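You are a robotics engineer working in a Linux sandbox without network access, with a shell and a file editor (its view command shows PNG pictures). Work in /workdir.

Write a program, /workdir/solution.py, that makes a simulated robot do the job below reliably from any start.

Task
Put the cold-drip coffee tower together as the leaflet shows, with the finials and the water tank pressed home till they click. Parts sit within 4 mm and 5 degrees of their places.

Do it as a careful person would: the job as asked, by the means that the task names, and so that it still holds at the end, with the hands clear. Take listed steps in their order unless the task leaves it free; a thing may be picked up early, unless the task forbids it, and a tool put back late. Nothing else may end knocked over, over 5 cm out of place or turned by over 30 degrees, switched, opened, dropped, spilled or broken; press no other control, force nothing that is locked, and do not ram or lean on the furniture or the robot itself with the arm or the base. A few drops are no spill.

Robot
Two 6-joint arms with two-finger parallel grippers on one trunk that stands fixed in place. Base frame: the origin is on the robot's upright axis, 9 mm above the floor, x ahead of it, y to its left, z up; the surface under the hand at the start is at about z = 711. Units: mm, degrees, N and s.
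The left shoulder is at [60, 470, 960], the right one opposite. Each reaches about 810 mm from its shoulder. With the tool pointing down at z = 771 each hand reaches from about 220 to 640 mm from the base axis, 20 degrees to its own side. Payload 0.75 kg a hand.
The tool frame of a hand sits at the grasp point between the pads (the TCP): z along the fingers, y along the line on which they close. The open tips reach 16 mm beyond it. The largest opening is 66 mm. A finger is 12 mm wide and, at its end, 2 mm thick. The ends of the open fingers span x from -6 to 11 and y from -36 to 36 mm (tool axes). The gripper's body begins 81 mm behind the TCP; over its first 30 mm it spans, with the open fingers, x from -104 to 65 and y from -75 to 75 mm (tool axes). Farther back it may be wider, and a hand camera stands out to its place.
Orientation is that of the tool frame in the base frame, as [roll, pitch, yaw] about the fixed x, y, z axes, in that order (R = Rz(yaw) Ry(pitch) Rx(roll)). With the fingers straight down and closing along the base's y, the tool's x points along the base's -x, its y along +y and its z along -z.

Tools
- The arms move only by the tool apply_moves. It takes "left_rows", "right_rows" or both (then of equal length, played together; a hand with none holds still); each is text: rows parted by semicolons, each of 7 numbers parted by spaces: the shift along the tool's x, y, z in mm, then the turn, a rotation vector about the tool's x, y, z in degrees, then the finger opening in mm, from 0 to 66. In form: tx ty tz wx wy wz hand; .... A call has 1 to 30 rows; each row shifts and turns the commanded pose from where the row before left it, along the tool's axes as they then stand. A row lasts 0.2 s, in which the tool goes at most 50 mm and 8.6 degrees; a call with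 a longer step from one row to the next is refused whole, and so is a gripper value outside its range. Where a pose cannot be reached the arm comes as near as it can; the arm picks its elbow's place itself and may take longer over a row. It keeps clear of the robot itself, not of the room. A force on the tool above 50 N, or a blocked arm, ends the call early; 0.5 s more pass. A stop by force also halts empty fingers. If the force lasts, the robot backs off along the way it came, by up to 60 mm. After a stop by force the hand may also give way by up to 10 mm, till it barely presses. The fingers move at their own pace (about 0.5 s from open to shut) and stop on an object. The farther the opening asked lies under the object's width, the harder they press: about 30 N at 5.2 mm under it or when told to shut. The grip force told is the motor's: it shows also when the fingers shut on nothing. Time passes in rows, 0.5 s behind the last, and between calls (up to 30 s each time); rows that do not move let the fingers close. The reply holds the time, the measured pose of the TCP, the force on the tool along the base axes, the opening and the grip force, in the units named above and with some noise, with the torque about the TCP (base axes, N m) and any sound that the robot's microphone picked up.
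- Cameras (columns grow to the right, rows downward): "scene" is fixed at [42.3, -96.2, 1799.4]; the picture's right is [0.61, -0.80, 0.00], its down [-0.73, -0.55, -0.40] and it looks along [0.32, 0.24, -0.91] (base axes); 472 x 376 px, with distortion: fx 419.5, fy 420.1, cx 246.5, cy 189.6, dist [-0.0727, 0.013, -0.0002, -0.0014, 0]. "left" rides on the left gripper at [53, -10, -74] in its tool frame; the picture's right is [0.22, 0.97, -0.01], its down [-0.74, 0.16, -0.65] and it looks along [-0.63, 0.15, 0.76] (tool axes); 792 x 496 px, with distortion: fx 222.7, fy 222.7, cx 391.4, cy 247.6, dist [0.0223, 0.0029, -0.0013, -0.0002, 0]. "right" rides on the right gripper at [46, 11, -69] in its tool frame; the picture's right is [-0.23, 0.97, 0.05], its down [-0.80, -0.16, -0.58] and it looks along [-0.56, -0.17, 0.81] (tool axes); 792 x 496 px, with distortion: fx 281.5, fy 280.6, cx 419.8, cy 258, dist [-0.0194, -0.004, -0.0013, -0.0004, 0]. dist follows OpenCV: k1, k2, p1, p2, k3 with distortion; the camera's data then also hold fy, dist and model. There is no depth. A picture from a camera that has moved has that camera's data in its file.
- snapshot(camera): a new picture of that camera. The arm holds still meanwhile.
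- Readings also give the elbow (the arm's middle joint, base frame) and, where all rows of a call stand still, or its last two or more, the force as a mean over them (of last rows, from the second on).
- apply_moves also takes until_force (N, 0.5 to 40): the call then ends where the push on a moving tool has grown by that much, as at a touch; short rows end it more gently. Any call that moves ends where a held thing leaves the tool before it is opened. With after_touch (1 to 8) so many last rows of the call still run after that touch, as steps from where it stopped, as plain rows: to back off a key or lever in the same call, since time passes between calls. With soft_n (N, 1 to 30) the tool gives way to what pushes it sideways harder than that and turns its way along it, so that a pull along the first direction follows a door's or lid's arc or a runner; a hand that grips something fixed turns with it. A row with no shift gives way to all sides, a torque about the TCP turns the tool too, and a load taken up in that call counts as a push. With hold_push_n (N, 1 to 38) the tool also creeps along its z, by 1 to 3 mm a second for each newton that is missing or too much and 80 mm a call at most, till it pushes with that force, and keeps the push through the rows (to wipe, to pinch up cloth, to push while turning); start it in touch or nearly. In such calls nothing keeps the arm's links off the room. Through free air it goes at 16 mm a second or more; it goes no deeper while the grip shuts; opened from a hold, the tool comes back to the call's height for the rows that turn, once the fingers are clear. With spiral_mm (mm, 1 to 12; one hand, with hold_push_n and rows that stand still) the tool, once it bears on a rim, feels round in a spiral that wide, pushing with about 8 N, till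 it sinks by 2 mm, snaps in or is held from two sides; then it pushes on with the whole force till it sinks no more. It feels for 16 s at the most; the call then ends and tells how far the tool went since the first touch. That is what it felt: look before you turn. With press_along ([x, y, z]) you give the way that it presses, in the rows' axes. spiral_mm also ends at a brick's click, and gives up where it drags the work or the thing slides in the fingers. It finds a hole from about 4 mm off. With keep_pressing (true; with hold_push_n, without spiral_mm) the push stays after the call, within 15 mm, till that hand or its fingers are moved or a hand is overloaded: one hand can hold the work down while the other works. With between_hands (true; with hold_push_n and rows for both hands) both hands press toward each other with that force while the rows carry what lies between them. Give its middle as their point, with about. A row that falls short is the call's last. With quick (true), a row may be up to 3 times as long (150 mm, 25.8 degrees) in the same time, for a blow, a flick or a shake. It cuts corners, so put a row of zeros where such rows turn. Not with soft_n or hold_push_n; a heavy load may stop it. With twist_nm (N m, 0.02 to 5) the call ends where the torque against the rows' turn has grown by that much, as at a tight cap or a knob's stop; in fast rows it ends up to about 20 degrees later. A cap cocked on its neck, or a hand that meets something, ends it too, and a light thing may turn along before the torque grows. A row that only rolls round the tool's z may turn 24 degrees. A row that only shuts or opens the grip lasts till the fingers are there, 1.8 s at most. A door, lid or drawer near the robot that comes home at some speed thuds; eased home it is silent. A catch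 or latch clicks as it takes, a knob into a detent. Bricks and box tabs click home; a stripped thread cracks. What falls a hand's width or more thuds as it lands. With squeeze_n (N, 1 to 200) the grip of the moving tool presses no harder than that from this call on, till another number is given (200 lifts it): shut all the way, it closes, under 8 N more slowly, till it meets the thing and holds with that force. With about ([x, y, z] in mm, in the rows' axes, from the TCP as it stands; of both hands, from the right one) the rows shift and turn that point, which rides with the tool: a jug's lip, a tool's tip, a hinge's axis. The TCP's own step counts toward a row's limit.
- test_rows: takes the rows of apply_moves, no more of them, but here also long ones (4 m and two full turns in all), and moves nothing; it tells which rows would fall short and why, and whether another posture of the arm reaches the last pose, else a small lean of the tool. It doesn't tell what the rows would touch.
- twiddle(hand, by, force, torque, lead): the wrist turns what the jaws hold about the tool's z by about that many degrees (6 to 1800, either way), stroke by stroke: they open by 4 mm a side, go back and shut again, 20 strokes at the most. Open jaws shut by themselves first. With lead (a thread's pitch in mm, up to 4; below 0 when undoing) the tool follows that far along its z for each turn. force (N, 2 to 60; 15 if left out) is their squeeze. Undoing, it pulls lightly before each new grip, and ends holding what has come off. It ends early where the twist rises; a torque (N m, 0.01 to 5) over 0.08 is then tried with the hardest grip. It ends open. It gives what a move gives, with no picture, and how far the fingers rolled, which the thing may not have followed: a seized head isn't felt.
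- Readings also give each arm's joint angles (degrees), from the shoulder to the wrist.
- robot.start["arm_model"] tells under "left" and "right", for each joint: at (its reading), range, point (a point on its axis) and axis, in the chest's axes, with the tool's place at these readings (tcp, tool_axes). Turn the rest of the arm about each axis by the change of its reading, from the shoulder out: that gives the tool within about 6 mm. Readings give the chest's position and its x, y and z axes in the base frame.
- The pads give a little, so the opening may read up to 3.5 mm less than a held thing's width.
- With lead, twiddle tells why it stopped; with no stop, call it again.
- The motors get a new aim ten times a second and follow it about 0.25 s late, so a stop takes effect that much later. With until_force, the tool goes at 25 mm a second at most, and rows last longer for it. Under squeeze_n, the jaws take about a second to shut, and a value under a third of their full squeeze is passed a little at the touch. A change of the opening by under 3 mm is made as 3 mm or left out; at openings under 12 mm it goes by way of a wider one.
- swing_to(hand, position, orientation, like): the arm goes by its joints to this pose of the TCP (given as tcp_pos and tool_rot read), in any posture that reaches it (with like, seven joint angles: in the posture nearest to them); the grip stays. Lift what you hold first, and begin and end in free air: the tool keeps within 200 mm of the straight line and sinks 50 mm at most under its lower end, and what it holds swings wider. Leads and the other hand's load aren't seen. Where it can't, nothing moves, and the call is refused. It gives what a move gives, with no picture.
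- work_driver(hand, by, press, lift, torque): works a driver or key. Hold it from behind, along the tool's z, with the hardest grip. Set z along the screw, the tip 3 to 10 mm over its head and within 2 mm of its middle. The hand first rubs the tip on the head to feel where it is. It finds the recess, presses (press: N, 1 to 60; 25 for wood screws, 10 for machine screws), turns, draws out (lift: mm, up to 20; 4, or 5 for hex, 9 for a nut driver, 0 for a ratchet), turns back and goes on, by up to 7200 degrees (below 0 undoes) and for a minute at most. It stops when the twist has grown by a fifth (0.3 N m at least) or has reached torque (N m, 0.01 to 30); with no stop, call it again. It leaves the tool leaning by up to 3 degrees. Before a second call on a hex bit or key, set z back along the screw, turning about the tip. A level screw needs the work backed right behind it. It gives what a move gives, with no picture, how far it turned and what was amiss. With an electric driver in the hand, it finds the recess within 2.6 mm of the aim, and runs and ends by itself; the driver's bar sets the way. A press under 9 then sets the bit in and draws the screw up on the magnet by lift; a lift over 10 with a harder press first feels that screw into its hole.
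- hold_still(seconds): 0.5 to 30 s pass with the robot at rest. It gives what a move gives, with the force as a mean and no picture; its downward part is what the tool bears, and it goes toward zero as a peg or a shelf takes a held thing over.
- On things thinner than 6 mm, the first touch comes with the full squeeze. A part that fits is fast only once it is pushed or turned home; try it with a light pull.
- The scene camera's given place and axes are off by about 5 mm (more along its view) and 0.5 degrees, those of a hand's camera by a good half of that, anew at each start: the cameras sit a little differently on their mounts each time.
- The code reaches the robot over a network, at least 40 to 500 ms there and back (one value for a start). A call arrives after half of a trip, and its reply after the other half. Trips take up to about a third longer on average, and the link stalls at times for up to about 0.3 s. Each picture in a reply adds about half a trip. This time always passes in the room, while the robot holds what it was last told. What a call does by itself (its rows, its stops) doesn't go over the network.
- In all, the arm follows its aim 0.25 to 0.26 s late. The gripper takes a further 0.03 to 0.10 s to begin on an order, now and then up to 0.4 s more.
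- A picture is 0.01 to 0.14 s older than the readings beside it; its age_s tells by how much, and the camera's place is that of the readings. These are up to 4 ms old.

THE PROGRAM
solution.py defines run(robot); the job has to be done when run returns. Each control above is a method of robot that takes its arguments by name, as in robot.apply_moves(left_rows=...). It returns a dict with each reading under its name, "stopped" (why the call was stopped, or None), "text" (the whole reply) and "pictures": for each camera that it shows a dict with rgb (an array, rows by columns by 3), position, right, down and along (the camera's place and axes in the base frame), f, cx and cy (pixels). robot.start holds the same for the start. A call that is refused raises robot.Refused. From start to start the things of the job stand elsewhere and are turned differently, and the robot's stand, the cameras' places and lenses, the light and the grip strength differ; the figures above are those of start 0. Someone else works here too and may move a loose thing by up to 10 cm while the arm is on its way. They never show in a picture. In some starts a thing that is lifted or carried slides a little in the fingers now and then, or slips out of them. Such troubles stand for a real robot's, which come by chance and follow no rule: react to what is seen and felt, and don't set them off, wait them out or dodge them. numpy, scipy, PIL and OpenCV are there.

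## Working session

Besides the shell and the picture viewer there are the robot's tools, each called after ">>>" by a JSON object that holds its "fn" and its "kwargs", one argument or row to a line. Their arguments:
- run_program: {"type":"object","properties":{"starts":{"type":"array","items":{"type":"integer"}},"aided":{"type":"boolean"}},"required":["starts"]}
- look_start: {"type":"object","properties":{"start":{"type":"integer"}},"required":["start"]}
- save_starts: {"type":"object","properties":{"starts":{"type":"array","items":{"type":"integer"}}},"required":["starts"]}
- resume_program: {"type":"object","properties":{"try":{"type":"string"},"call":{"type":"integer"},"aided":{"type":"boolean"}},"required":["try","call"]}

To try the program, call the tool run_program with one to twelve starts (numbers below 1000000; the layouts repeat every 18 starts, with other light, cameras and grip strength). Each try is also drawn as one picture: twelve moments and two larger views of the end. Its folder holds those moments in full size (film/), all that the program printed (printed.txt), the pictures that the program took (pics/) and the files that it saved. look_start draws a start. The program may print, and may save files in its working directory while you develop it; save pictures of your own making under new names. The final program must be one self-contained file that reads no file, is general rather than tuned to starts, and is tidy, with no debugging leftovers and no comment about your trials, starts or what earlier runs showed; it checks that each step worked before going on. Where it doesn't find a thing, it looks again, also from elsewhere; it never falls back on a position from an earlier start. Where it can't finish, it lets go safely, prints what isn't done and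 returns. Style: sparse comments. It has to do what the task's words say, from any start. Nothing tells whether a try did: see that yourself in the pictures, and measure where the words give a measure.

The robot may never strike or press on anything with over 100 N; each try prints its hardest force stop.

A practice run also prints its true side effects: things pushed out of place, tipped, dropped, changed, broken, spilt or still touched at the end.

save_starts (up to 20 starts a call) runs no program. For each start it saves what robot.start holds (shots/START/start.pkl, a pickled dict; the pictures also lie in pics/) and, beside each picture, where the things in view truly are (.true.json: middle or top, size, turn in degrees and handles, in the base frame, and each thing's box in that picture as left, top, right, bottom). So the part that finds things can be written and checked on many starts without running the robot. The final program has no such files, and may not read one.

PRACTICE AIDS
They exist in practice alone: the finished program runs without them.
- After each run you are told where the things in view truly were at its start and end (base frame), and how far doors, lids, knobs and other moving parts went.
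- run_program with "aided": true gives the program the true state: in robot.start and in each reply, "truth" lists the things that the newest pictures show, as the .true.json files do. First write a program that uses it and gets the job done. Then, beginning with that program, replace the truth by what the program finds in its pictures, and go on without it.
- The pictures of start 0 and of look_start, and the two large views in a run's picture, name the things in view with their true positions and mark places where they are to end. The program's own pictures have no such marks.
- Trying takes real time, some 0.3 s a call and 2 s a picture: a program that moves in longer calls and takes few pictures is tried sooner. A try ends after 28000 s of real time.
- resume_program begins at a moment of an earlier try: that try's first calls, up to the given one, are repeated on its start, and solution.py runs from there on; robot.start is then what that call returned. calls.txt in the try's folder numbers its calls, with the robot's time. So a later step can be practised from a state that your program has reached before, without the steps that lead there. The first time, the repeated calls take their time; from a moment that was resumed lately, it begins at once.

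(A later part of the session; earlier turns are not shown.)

View /workdir/v/a.png

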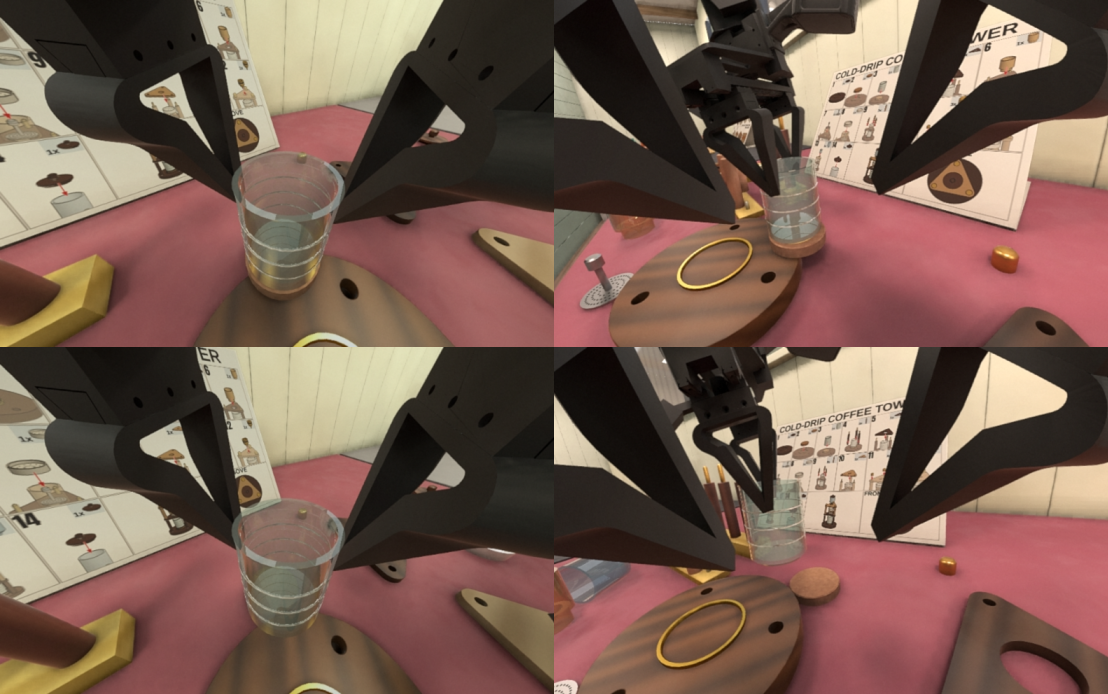

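```bash
cd /workdir && wc -l src/* dev/*.py
```

```text
   140 src/a_geom.py
   245 src/b_shapes.py
   113 src/c_view.py
   106 src/d_arm.py
   284 src/e_world.py
   201 src/f_find.py
   264 src/g_plan.py
   542 src/h_job.py
    63 dev/ba0.py
    34 dev/ba1.py
     5 dev/build.py
    25 dev/dims.py
    30 dev/e1.py
    44 dev/e2.py
    19 dev/e3.py
     5 dev/ed.py
     6 dev/h2.py
    43 dev/hough.py
     8 dev/kin.py
    29 dev/kin2.py
    16 dev/kin3.py
    11 dev/kin4.py
    24 dev/lagd.py
    59 dev/lib.py
    12 dev/map.py
     7 dev/mkw.py
    13 dev/mont.py
    29 dev/ortho.py
    14 dev/plot.py
    23 dev/prof.py
    16 dev/rec.py
    16 dev/show.py
    33 dev/stiff.py
    10 dev/t.py
    12 dev/t2.py
     9 dev/t3.py
    18 dev/tp.py
    80 dev/x_base.py
  2608 total
```

```bash
cd /workdir && cat src/a_geom.py src/b_shapes.py
```

```text
import contextlib
import copy
import heapq
import itertools
from collections import Counter, namedtuple

import cv2
import numpy as np
from scipy.linalg import block_diag
from scipy.ndimage import gaussian_filter, maximum_filter
from scipy.spatial import ConvexHull, Delaunay, cKDTree
from scipy.spatial.transform import Rotation

HANDS = ("left", "right")
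SHOULDER = {"left": np.array([60.0, 470.0, 960.0]), "right": np.array([60.0, -470.0, 960.0])}
UPPER_ARM, ELBOW_BEND, FOREARM, HAND_LENGTH = 305.94, np.arctan2(60, 300), 300.0, 199.7
UP = np.array([0.0, 0.0, 1.0])
DEG = np.pi / 180
WIDEST = 66.0
STIFFNESS = np.array([250, 250, 250, 120, 120, 120])
STILL = np.radians([0.02, 0.05, 0.05, 0.08, 0.04, 0.1])


# ---------------------------------------------------------------- geometry

def frame(rot=None, pos=(0, 0, 0)):
    out = np.eye(4)
    if rot is not None:
        out[:3, :3] = rot
    out[:3, 3] = pos
    return out


def inverse(pose):
    return frame(pose[:3, :3].T, -pose[:3, :3].T @ pose[:3, 3])


def apply(pose, points):
    return np.asarray(points, float) @ pose[:3, :3].T + pose[:3, 3]


def unapply(pose, points):
    return (points - pose[:3, 3]) @ pose[:3, :3]


def turn(vector):
    return cv2.Rodrigues(np.asarray(vector, float))[0]


def turn_of(rot):
    return Rotation.from_matrix(rot).as_rotvec()


def rot_x(angle):
    return turn([angle, 0, 0])


def rot_y(angle):
    return turn([0, angle, 0])


def rot_z(angle):
    return turn([0, 0, angle])


def arccos(value):
    return np.arccos(max(-1.0, min(1.0, value)))


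def norm(v):
    return np.sqrt(np.einsum("...i,...i", v, v))


def unit(v):
    return v / (norm(v)[..., None] + 1e-12)


def shifted(pose, by):
    return frame(pose[:3, :3], pose[:3, 3] + by)


def nudged(pose, step):
    return frame(turn(step[3:]) @ pose[:3, :3], pose[:3, 3] + step[:3])


def gap(a, b):
    return np.r_[b[:3, 3] - a[:3, 3], turn_of(b[:3, :3] @ a[:3, :3].T)]


def lever(arm):
    """Maps a small motion about one point to the same motion about that point plus arm."""
    out = np.eye(6)
    out[:3, 3:] = np.cross(arm, np.eye(3))
    return out


def between(a, b, share):
    return nudged(a, gap(a, b) * share)


def tool_rot(heading, tilt, roll=0.0):
    return rot_z(heading) @ rot_y(np.pi - tilt) @ rot_z(roll)


def bearing(v):
    return np.arctan2(v[1], v[0])


def wrap(angle, period=2 * np.pi):
    return (angle + period / 2) % period - period / 2


def chain(side, q):
    """Tool pose, and a point and the axis of each joint."""
    waist = rot_z(q[0])
    elbow = SHOULDER[side] + waist @ rot_y(q[1] + ELBOW_BEND)[:, 2] * UPPER_ARM
    fore = waist @ rot_y(q[1] + q[2]) @ rot_z(q[3])
    wrist = elbow + fore[:, 2] * FOREARM
    rot = fore @ rot_y(q[4]) @ rot_z(q[5])
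    points = np.array([SHOULDER[side], SHOULDER[side], elbow, wrist, wrist, wrist])
    axes = np.array([UP, waist[:, 1], waist[:, 1], fore[:, 2], fore[:, 1], rot[:, 2]])
    return frame(rot, wrist + rot[:, 2] * HAND_LENGTH), points, axes


def jacobian(side, q):
    pose, points, axes = chain(side, q)
    return np.vstack([np.cross(axes, pose[:3, 3] - points).T, axes.T])


def joints(side, pose, near=np.zeros(6)):
    """Joint angles for a tool pose, with the wrist flipped whichever way is nearer."""
    wrist = pose[:3, 3] - pose[:3, 2] * HAND_LENGTH - SHOULDER[side]
    span, lean = norm(wrist), np.arctan2(np.hypot(*wrist[:2]), wrist[2])
    upper = lean - arccos((UPPER_ARM ** 2 + span ** 2 - FOREARM ** 2) / (2 * UPPER_ARM * span))
    fore = lean + arccos((FOREARM ** 2 + span ** 2 - UPPER_ARM ** 2) / (2 * FOREARM * span))
    m = (rot_z(bearing(wrist)) @ rot_y(fore)).T @ pose[:3, :3]
    q = np.array([bearing(wrist), upper - ELBOW_BEND, fore - upper + ELBOW_BEND,
                  np.arctan2(m[1, 2], m[0, 2]), arccos(m[2, 2]), np.arctan2(m[2, 1], -m[2, 0])])
    flipped = np.r_[q[:3], wrap(q[3] + np.pi), -q[4], wrap(q[5] + np.pi)]
    return min(q, flipped, key=lambda option: np.abs(option - near) @ [0, 0, 0, 3, 2, 1])


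# ---------------------------------------------------------------- shapes, at the kit's nominal size

POST_CIRCLE = 62.0
CORNERS = POST_CIRCLE * np.array([[np.cos(a), np.sin(a), 0] for a in np.radians([90, 210, 330])])
SKETCH_POINTS = 48


def circle(radius, z, centre=(0, 0, 0), step=1.5):
    a = np.linspace(0, 2 * np.pi, int(np.clip(2 * np.pi * radius / step, 8, 200)), endpoint=False)
    out = np.c_[np.cos(a), np.sin(a), 0 * a]
    return centre + out * radius + z * UP, out[:, [1, 0, 2]] * [-1, 1, 0]


def segment(a, b, step=2.0):
    a, b = np.asarray(a, float), np.asarray(b, float)
    n = max(1, int(norm(b - a) / step))
    return a + np.outer((np.arange(n) + 0.5) / n, b - a), np.tile(unit(b - a), (n, 1))


def joined(curves):
    return (np.vstack([c[0] for c in curves]), np.vstack([c[1] for c in curves]),
            np.concatenate([np.full(len(c[0]), i) for i, c in enumerate(curves)]))


def thinned(array, count):
    return array[((np.arange(count) + 0.5) * len(array) / count).astype(int)]


class Turned:
    """A solid of revolution. Its profile runs (radius, z, shows as an edge) from the foot to the top."""

    def __init__(self, profile, clear=False, holes=None):
        self.profile = np.array(profile, float)
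        self.clear, self.rough = clear, 0.3 if clear else 0.15
        self.radius, self.height = self.profile[:, :2].max(0)
        self.middle, self.extent = UP * self.height / 2, np.hypot(self.radius, self.height / 2)
        self.curves = [circle(r, z) for r, z, shows in self.profile if shows]
        self.curves += [circle(*holes, corner) for corner in CORNERS if holes]
        sides = list(zip(self.profile[:-1, :2], self.profile[1:, :2]))
        self.walls = [(p, q) for p, q in sides if q[1] - p[1] > 1.5]
        rings = np.vstack([np.linspace(p, q, int(norm(q - p) / 7) + 1, endpoint=False) for p, q in sides])
        self.cloud = np.vstack([circle(r, z, step=6)[0] for r, z in rings if r > 0])
        self.stands = self.profile[1, 0] > self.height / 9
        self.sketches = None

    def edges(self, eye):
        curves = list(self.curves)
        for (r0, z0), (r1, z1) in self.walls:
            cosine = (r0 + (r1 - r0) * (eye[2] - z0) / (z1 - z0)) / (np.hypot(*eye[:2]) + 1e-6)
            for sign in (-1, 1):
                if abs(cosine) < 0.97:
                    out = rot_z(bearing(eye) + sign * np.arccos(cosine))[:, 0]
                    curves.append(segment(out * r0 + z0 * UP, out * r1 + z1 * UP, 1.5))
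                else:
                    curves.append((np.zeros((0, 3)),) * 2)
        return joined(curves)

    def sketch(self, rots, places, eye, every):
        """A few visible edge points and tangents for each of many poses."""
        if self.sketches is None:
            self.sketches = np.array([self.seen_from(self.middle + 350 * rot_y(a)[:, 2])
                                      for a in np.radians(np.arange(4, 184, 8))])
        axis = rots[:, :, 2]
        toward = unit(eye - places - axis * self.height / 2)
        cosine = (toward * axis).sum(1)
        front = unit(toward - axis * cosine[:, None])
        chosen = self.sketches[:, :, ::every][(np.arccos(cosine) / (8 * DEG)).astype(int)]
        return (chosen @ np.stack([front, np.cross(axis, front), axis], 1)[:, None]).transpose(1, 0, 2, 3)

    def rests(self):
        """Ways to rest on the table, upright first: (lean, height of the middle, turn after which it looks alike)."""
        outline = np.vstack([self.profile[:, :2] * [sign, 1] for sign in (1, -1)]) - [0, self.height / 2]
        hull, out = ConvexHull(outline), [(0, self.height / 2, 0)]
        for ends, (nr, nz, offset) in zip(outline[hull.simplices], hull.equations):
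            a, b = sorted(ends @ [nz, -nr])
            if nr > -1e-6 and nz > -0.99 and b - a > 10 and a < 4 and b > -4:
                out.append((arccos(-nz), -offset, 2 * np.pi * (nr > 0.1)))
        return out

    def seen_from(self, eye):
        points, tangents, _ = self.edges(eye)
        keep = thinned(np.flatnonzero(~self.hides(points, eye)), SKETCH_POINTS)
        return points[keep], tangents[keep]

    def hides(self, points, eye):
        (r0, z0), (dr, dz) = self.profile[:-1, :2].T, np.diff(self.profile[:, :2], axis=0).T
        d = unit(eye - points)
        pz, vz = points[:, 2:], d[:, 2:] + 1e-9
        aa, ab, bb = ((u[:, :2] * v[:, :2]).sum(1)[:, None] for u, v in ((d, d), (d, points), (points, points)))
        flat = dz == 0
        t = (z0[flat] - pz) / vz
        along = (np.sqrt(np.abs(aa * t * t + 2 * ab * t + bb)) - r0[flat]) / dr[flat]
        hit = ((t > 1.5) & (along > 0) & (along < 1)).any(1)
        r0, z0, dr, dz = r0[~flat], z0[~flat], dr[~flat], dz[~flat]
        m, n = dr / dz * vz, r0 - 0.03 * np.sign(dz) + dr / dz * (pz - z0)
        a, b, c = aa - m * m + 1e-12, ab - m * n, bb - n * n
        disc = b * b - a * c
        for sign in (-1, 1):
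            t = (sign * np.sqrt(np.abs(disc)) - b) / a
            along = (pz + t * vz - z0) / dz
            hit |= ((disc > 0) & (t > 0.8) & (along > 0) & (along < 1)).any(1)
        return hit

    def distance(self, points):
        """Roughly how far points lie outside the solid, its hollows filled."""
        r, z = norm(points[:, :2]), points[:, 2]
        return np.min([np.maximum(r - np.interp(z, (p[1], q[1]), (p[0], q[0])), np.maximum(p[1] - z, z - q[1]))
                       for p, q in self.walls], 0)


class Slab:
    """A convex polygon with a thickness, its corners rounded, with holes given as (radius, centre)."""

    clear, stands = False, True

    def __init__(self, corners, height, rounding=0.0, bore=0.0, holes=(), rough=0.15):
        self.corners = np.pad(np.array(corners, float)[:, :2], ((0, 0), (0, 1)))
        self.height, self.rounding, self.bore, self.rough = height, rounding, bore, rough
        self.radius = norm(self.corners).max() + rounding
        self.middle, self.extent = UP * height / 2, np.hypot(self.radius, height / 2)
        self.sides = np.roll(self.corners, -1, 0) - self.corners
        self.outward = unit(np.cross(self.sides, UP))
        top = self.rim(height) + [circle(r, height, centre) for r, centre in holes]
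        self.curves = top + self.rim(0) + [segment(c, c + height * UP) for c in self.corners if not rounding]
        self.top = [thinned(a, SKETCH_POINTS) for a in joined(top)[:2]]
        span = np.arange(-self.radius, self.radius, max(8, self.radius / 16))
        face = np.array([(x, y, height) for x in span for y in span])
        self.cloud = np.vstack([joined(self.curves)[0][::3], face[self.outside(face) < 0]])

    def rim(self, z):
        curves = [circle(self.bore, z)] if self.bore else []
        for corner, side, before, out in zip(self.corners, self.sides, np.roll(self.sides, 1, 0), self.outward):
            start = corner + out * self.rounding + z * UP
            curves.append(segment(start, start + side))
            if self.rounding:
                points, tangents = circle(self.rounding, z, corner)
                keep = ((points - corner) @ side < 0) & ((points - corner) @ before > 0)
                curves.append((points[keep], tangents[keep]))
        return curves

    def edges(self, eye):
        return joined(self.curves)

    def sketch(self, rots, places, eye, every):
        return [a[::every] @ rots.transpose(0, 2, 1) for a in self.top]

    def rests(self):
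        return [(0, self.height / 2, 2 * np.pi / 3 if len(self.corners) == 3 else np.pi)]

    def outside(self, points):
        p = (points[..., None, :] - self.corners)[..., :2]
        along = np.clip((p * self.sides[:, :2]).sum(-1) / (self.sides ** 2).sum(1), 0, 1)
        d = norm(p - along[..., None] * self.sides[:, :2]).min(-1)
        d = np.where((p * self.outward[:, :2]).sum(-1).max(-1) < 0, -d, d) - self.rounding
        return np.maximum(d, self.bore - norm(points[..., :2])) if self.bore else d

    def hides(self, points, eye):
        d = unit(eye - points)
        t = (np.linspace(0, self.height, 4) - points[:, 2:]) / (d[:, 2:] + 1e-9)
        return ((t > 1.5) & (self.outside(points[:, None] + t[..., None] * d[:, None]) < 0)).any(1)

    def distance(self, points):
        return np.maximum(self.outside(points), np.abs(points[:, 2] - self.height / 2) - self.height / 2)


def board(length, width, height):
    return Slab(np.array([(1, 1), (-1, 1), (-1, -1), (1, -1)]) * [length / 2, width / 2], height, rough=0.6)


def shelf(bore):
    return Slab(CORNERS, 10, 15, bore, [(4.6, corner) for corner in CORNERS])


SHAPES = {
    "base": Turned([(0, 0, 0), (82, 0, 1), (82, 22, 1), (34.4, 22, 0), (34.4, 25, 1), (31.5, 25, 1), (31.5, 22, 0),
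                    (0, 22, 0)], holes=(5.9, 22)),
    "coaster": Turned([(0, 0, 0), (30, 0, 1), (30, 12, 1), (0, 12, 0)]),
    "beaker": Turned([(0, 0, 0), (28, 0, 0), *((28, ring + edge, 1) for ring in (22.7, 37.7, 52.7) for edge in (-0.7, 0.7)),
                      (28, 74, 1), (25.5, 74, 1), (25.5, 5, 1), (0, 5, 0)], clear=True),
    "long post": Turned([(0, 0, 0), (5.2, 0, 1), (5.2, 15.3, 0), (10, 15.3, 1), (10, 120.3, 1), (4, 120.3, 1),
                         (4, 149.5, 0), (1.5, 153, 1), (0, 153, 0)]),
    "filter shelf": shelf(21.5),
    "cup": Turned([(0, 0, 0), (20.3, 0, 1), (20.3, 18, 0), (27, 18, 1), (27, 66, 1), (24, 66, 1), (24, 21.5, 0),
                   (0, 21.5, 0)], clear=True),
    "sieve": Turned([(0, 0, 0), (22.4, 0, 1), (22.4, 2, 1), (3, 2, 0), (3, 31.5, 0), (6.5, 31.5, 1), (6.5, 41.5, 1),
                     (5, 43.5, 1), (0, 43.5, 0)]),
    "spreader": Turned([(0, 0, 0), (30, 0, 1), (30, 16.8, 1), (27.5, 16.8, 1), (27.5, 9, 0), (0, 9, 0)]),
    "short post": Turned([(0, 0, 0), (10, 0, 1), (10, 87.5, 1), (4, 87.5, 1), (4, 106.5, 0), (1.5, 110, 1), (0, 110, 0)]),
    "valve shelf": shelf(12.3),
    "finial": Turned([(0, 0, 0), (9, 0, 1), (9, 15, 0), (7.5, 17.5, 1), (0, 18, 0)]),
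    "valve": Turned([(0, 0, 0), (2, 0, 1), (4, 7, 0), (4, 16, 0), (11.3, 17, 1), (11.3, 26, 0), (16.8, 26, 1),
                     (16.8, 35.6, 1), (16.8, 41.5, 1), (16.8, 48, 1), (9.6, 48, 1), (9, 34, 0), (0, 34, 0)]),
    "tank": Turned([(0, 0, 0), (8.3, 0, 1), (8.3, 14.5, 0), (11, 14.5, 0), (28, 30.5, 1), (28, 91, 1), (25.5, 91, 1),
                    (25.5, 31, 0), (0, 15, 0)], clear=True),
    "lid": Turned([(0, 0, 0), (24, 0, 0), (24, 5, 0), (30, 5, 1), (30, 10, 1), (4.7, 10, 0), (4.7, 16, 0), (8, 16, 1),
                   (8, 25.3, 1), (5.8, 28, 1), (0, 28, 0)]),
}
FIXTURES = {"long rack": (152, 40, 24), "short rack": (152, 40, 10), "stand": (130, 46, 33), "leaflet": (300, 420, 2)}


class Convex:
    def __init__(self, corners):
        self.corners = np.array(corners, float)
        self.planes = np.unique(ConvexHull(self.corners).equations.round(3), axis=0)
        self.middle = (self.corners.min(0) + self.corners.max(0)) / 2
        self.extent = norm(self.corners - self.middle).max()
        self.cloud = np.vstack([self.corners] + [segment(a, b, 20)[0] for a, b in itertools.combinations(self.corners, 2)])

    def distance(self, points):
        return (points @ self.planes[:, :3].T + self.planes[:, 3]).max(-1)

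    def depth(self, eye, rays, margin):
        rate = rays @ self.planes[:, :3].T + 1e-9
        t = (margin - self.planes[:, :3] @ eye - self.planes[:, 3]) / rate
        enter = np.where(rate < 0, t, 0).max(-1).clip(0)
        return np.where(enter < np.where(rate > 0, t, np.inf).min(-1), enter, 1e4)


def block(x, y, z):
    return Convex(list(itertools.product(x, y, z)))


# The finger on the tool's +y side, with the grip shut.
FINGER = [Convex([(4, 0.5, 17), (-5, -0.3, 15), (4, 2, 17), (-5, 2, 15), (15, 6, -38), (15, 24, -37),
                  (-30, 7, -53), (-24, 24, -37), (-30, 26, -53)]),
          Convex([(x, y, z) for y in (7, 27) for x, z in
                  ((15, -39), (22, -47), (23, -53), (18, -59), (-28, -59), (-30, -53))]),
          block((-23, 15), (8, 27), (-58, -90))]
PALM = [block((-28, 28), (-77, 77), (-111, -80)), block((20, 68), (-32, 32), (-102, -68)),
        block((-128, -20), (-25, 25), (-152, -100)), block((-42, 38), (-40, 40), (-228, -108))]
LINK = block((-28, 28), (-35, 35), (-30, 325))
PLATE = block((-300, 170), (-600, 600), (700, 833))


def hand_solids(tool, opening):
    jaws = [tool @ frame(np.diag([1, sign, 1]), [0, sign * opening / 2, 0]) for sign in (1, -1)]
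    return [(solid, jaw) for jaw in jaws for solid in FINGER] + [(solid, tool) for solid in PALM]


def link_solids(side, q):
    _, points, _ = chain(side, q)
    return [(LINK, frame(rot_z(q[0]) @ rot_y(q[1] + bend), start)) for start, bend in
            ((points[1], ELBOW_BEND), (points[2], q[2]))]
```

```bash
cd /workdir && cat src/c_view.py src/d_arm.py
```

```text
# ---------------------------------------------------------------- pictures

TONES = np.array([[0.58, 0.58, 0.58], [1.0, -1.0, 0], [0.58, 0.58, -1.16]], np.float32)


def camera_pose(picture):
    u, _, v = np.linalg.svd(np.array([picture["right"], picture["down"], picture["along"]]).T)
    return frame(u @ v, picture["position"])


def sample(image, uv, method=cv2.INTER_LINEAR):
    flat = uv.reshape(-1, 2).astype(np.float32)
    flat = np.vstack([flat, np.zeros((-len(flat) % 1024 or 1024, 2), np.float32)]).reshape(-1, 1024, 2)
    out = cv2.remap(image, flat, None, method, borderMode=cv2.BORDER_REPLICATE).reshape(-1, *image.shape[2:])
    return out[:uv.size // 2].reshape(uv.shape[:-1] + image.shape[2:])


class View:
    """One picture from a hand camera, its lens and its edges."""

    def __init__(self, side, picture, postures):
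        self.side, self.postures = side, postures
        self.pose = camera_pose(picture)
        self.slack = np.zeros(6)
        self.rgb = np.ascontiguousarray(picture["rgb"], np.uint8)
        self.size = np.array(self.rgb.shape[1::-1])
        self.focal = np.array([picture["f"], picture.get("fy", picture["f"])])
        self.centre = np.array([picture["cx"], picture["cy"]])
        self.dist = np.array(picture.get("dist", np.zeros(5)), float)
        self.lens = np.r_[self.focal, self.centre, self.dist, 1.3 * norm(self.size / 2 / self.focal) ** 2].tolist()
        self.robot_depth = None
        self.claimed = np.zeros(self.rgb.shape[:2], np.uint8)
        self.noise, thin = self.thin_edges()
        self.fields = {0: thin}

    @property
    def eye(self):
        return self.pose[:3, 3]

    def project(self, points):
        back = inverse(self.pose).astype(points.dtype)
        x, y, z = back[:3, :3] @ points.reshape(-1, 3).T + back[:3, 3:]
        z = np.maximum(z, 1e-3)
        x, y = (x / z).clip(-2.6, 2.6), (y / z).clip(-1.8, 1.8)
        fx, fy, cx, cy, k1, k2, p1, p2, k3, rim = self.lens
        r2 = x * x + y * y
        limited = np.minimum(r2, rim)
        k = 1 + limited * (k1 + limited * (k2 + limited * k3)) + 2 * (p1 * y + p2 * x)
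        return np.stack([(x * k + p2 * r2) * fx + cx, (y * k + p1 * r2) * fy + cy], -1).reshape(*points.shape[:-1], 2)

    def rays(self, step):
        grid = np.dstack(np.meshgrid(*(np.arange(0.0, n + step, step) for n in self.size)))
        flat = cv2.undistortPoints(((grid - self.centre) / self.focal).reshape(-1, 1, 2), np.eye(3), self.dist)
        return unit(np.dstack([flat.reshape(grid.shape), np.ones(grid.shape[:2])])) @ self.pose[:3, :3].T

    def shows(self, points, uv):
        return norm(points - self.eye.astype(points.dtype)) < sample(self.robot_depth, uv / 4, cv2.INTER_NEAREST)

    def unclaimed(self, uv):
        return sample(self.claimed, uv, cv2.INTER_NEAREST) == 0

    def busy(self):
        """At a quarter of the picture's size, where there are clear edges that nothing has claimed."""
        strong = cv2.inRange(self.fields[0], (78, 78), (178, 178)) == self.claimed
        return cv2.dilate(strong.astype(np.uint8), np.ones((5, 5), np.uint8))[::4, ::4].astype(np.float32)

    def normals(self, points, tangents, uv):
        along = unit(self.project(points + 0.2 * tangents) - uv)
        return np.stack([along[..., 1], -along[..., 0]], -1)

    def thin_edges(self):
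        """The picture's grain, and its edges as (cos, sin) of twice their normal's angle."""
        image = cv2.GaussianBlur(cv2.transform(16 * np.sqrt(self.rgb + np.float32(12)), TONES), (0, 0), 0.7)
        gx, gy = (cv2.Scharr(image, -1, *d, scale=1 / 32) for d in ((1, 0), (0, 1)))
        xx, yy, xy = (cv2.transform(a * b, np.ones((1, 3))) for a, b in ((gx, gx), (gy, gy), (gx, gy)))
        lit = image[..., 0] >= np.median(image[::4, ::4, 0])
        noise = max(0.6, np.sqrt(np.percentile((xx + yy)[lit][::7], 35)))
        field = cv2.GaussianBlur(np.dstack([xx - yy, 2 * xy]), (0, 0), 0.6) / np.float32(noise ** 2)
        power, angle = cv2.cartToPolar(field[..., 0], field[..., 1])
        grid = np.dstack(np.meshgrid(*(np.arange(n, dtype=np.float32) for n in self.size)))
        step = np.dstack([np.cos(angle / 2), np.sin(angle / 2)])
        ridge = (power >= sample(power, grid + step)) & (power >= sample(power, grid - step))
        return noise, (128.5 + 127 * field * (ridge / (power + 12))[..., None]).astype(np.uint8)

    def support(self, uv, normals, blur):
        """From -1 to 1: how well edges within about blur pixels agree with these normals."""
        if blur not in self.fields:
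            field = cv2.GaussianBlur(self.fields[0] - np.float32(128), (0, 0), blur) * (2.5 * blur)
            size = cv2.magnitude(field[..., 0], field[..., 1]) / 127
            self.fields[blur] = (128.5 + field / np.maximum(1, size)[..., None]).astype(np.uint8)
        field = (sample(self.fields[blur], uv) - np.float32(128)) / 127
        nx, ny = normals[..., 0], normals[..., 1]
        return field[..., 0] * (nx * nx - ny * ny) + field[..., 1] * 2 * nx * ny

    def crossings(self, uv, normals, reach, keep=4):
        """Offsets and strengths of the edges that cross each normal."""
        offsets = np.arange(-reach - 1.25, reach + 1.3, 0.5)
        tangents = normals[:, ::-1] * [1, -1]
        at = (uv[:, None, None] + offsets[:, None, None] * normals[:, None, None]
              + np.array([-1.8, -0.6, 0.6, 1.8])[:, None] * tangents[:, None, None])
        strip = sample(cv2.GaussianBlur(self.rgb.astype(np.float32), (0, 0), 0.6), at) @ TONES.T
        profile = strip.mean(2)
        across = norm(profile[:, 3:] - profile[:, :-3]) / 1.5
        along = norm(strip[:, 2:-3, 3] - strip[:, 2:-3, 0]) / 3.6
        gain = 8 / np.sqrt(profile[:, 2:-3, 0] / 1.74 + 12) / self.noise
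        a, b, c = across[:, :-2], across[:, 1:-1], across[:, 2:]
        strength = b * gain
        strength *= (b > a) & (b >= c) & (strength > 1.6) & (along * gain < 0.35 * strength + 0.7)
        place = offsets[2:-3] + 0.25 + 0.25 * (a - c) / np.minimum(a - 2 * b + c, -1e-6) * (strength > 0)
        best = np.argsort(-np.minimum(strength, 6) / (2 + np.abs(place)), axis=1)[:, :keep]
        return np.take_along_axis(place, best, 1), np.take_along_axis(strength, best, 1)


# ---------------------------------------------------------------- arms

class Arm:
    """Drives one soft arm in joint angles, leading each joint by the lag that its friction causes."""

    def __init__(self, robot, side):
        self.robot, self.side = robot, side
        self.signs = np.array([-1, 1, 1, -1, 1, -1]) if side == "left" else np.ones(6)
        self.heard = ""
        self.read(robot.start)
        self.aim = self.q.copy()
        self.opening = min(self.width, WIDEST)
        self.mount = inverse(self.pose) @ camera_pose(robot.start["pictures"][side])
        self.way = np.zeros(6)

    def read(self, reply):
        side = self.side
        self.pose = frame(Rotation.from_euler("xyz", reply[side + "_tool_rot"], degrees=True).as_matrix(),
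                          reply[side + "_tcp_pos"])
        self.q = np.delete(reply[side + "_joint angles"], 2) * self.signs * DEG
        self.q = self.joints_at(self.pose)
        self.width = reply[side + "_grip_width"]
        self.force = np.array(reply.get(side + "_mean force", reply[side + "_force"]))
        self.stopped = reply.get("stopped")
        self.listen(reply)

    def listen(self, reply):
        self.heard += "".join(line for line in reply.get("text", "").splitlines() if line.startswith("heard"))

    def joints_at(self, pose):
        """The joint readings are coarse; the pose refines them."""
        weight = np.array([1, 1, 1, 60, 60, 60])
        j = jacobian(self.side, self.q) * weight[:, None]
        miss = gap(chain(self.side, self.q)[0], pose) * weight
        return self.q + np.linalg.solve(j.T @ j + 100 * np.eye(6), j.T @ miss)

    def lag(self, q, way):
        """How far each joint rests from its aim after turning down (way -1) or up (way 1)."""
        pose, points, _ = chain(self.side, q)
        out = (np.array([points[2], points[3], pose[:3, 3]]) - points[0]) @ rot_z(q[0])[:, 0]
        load = out @ [0.0079, 0.0086, 0.0028]
        sag = np.array([0, 0.16 + 0.185 * load, 0.36, 0, 0.02 + (out[2] - out[1]) / 900, 0])
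        return (sag - way * np.array([0.09, 0.55 + 0.085 * load, 0.36, 0.07, 0.14, 0.07])) * DEG

    def swing(self, q):
        """Goes to a posture straight through joint space; by rows where the robot won't swing."""
        way = np.where(np.abs(q - self.q) > 0.3 * DEG, np.sign(q - self.q), 0)
        aim = q - self.lag(q, way)
        pose = chain(self.side, aim)[0]
        try:
            self.read(self.robot.swing_to(
                hand=self.side, position=pose[:3, 3].tolist(),
                orientation=Rotation.from_matrix(pose[:3, :3]).as_euler("xyz", degrees=True).tolist(),
                like=np.insert(aim * self.signs / DEG, 2, 0).tolist()))
            self.way, self.aim = way, self.q - self.lag(self.q, 0) if self.stopped else aim
        except self.robot.Refused as refusal:
            log("  refused", refusal, self.q / DEG, q / DEG)
            if q[4] * self.q[4] > 0:
                self.follow(list(np.linspace(self.q, q, int(np.abs(q - self.q) @ [35, 35, 25, 12, 12, 12]) + 3)[1:]), keep=0.7)

    def play(self, aims, **options):
        for first in range(0, len(aims), 30):
            rows = []
            for aim in aims[first:first + 30]:
                step = inverse(chain(self.side, self.aim)[0]) @ chain(self.side, aim)[0]
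                rows.append(" ".join("%.4f" % v for v in (*step[:3, 3], *turn_of(step[:3, :3]) / DEG, self.opening)))
                self.aim = aim
            self.read(self.robot.apply_moves(**{self.side + "_rows": ";".join(rows)}, **options))
            if self.stopped:
                self.aim = self.q - self.lag(self.q, 0)
                return

    def follow(self, path, keep=0.0):
        """Goes through joint angles, one row each. Each row keeps a share of the lag that the model doesn't explain."""
        here, aims = self.q, []
        unexplained = self.q - self.aim - self.lag(self.q, self.way)
        for q, ahead in zip(path, path[1:] + path[-1:]):
            self.way = np.where(np.abs(ahead - here) > STILL, np.sign(ahead - here), self.way)
            here = np.where(np.abs(q - here) > STILL, q, here)
            unexplained = unexplained * keep
            aims.append(here - self.lag(here, self.way) - unexplained)
        self.play(aims + aims[-1:])

    def step_for(self, move):
        return joints(self.side, nudged(self.pose, move), self.q) - joints(self.side, self.pose, self.q)

    def shift(self, by):
        self.follow([self.q + self.step_for(np.r_[by, 0, 0, 0])], keep=1)

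    def bear_down(self, newtons, move):
        """Presses straight down that much harder, and corrects the pose by a small move."""
        torques = -newtons * jacobian(self.side, self.q)[2] / 1000
        self.play(list(np.linspace(self.aim, self.aim + torques / STIFFNESS + self.step_for(move), 3)[[1, 2, 2]]))

    def relax(self):
        self.way = np.zeros(6)
        self.play(list(np.linspace(self.aim, self.q - self.lag(self.q, 0), 3)[1:]))

    def grip(self, opening, **options):
        self.opening = float(np.clip(opening, 0, WIDEST))
        self.play([self.aim] * 2, **options)

    def rest(self, seconds=0.5):
        self.read(self.robot.hold_still(seconds=seconds))
```

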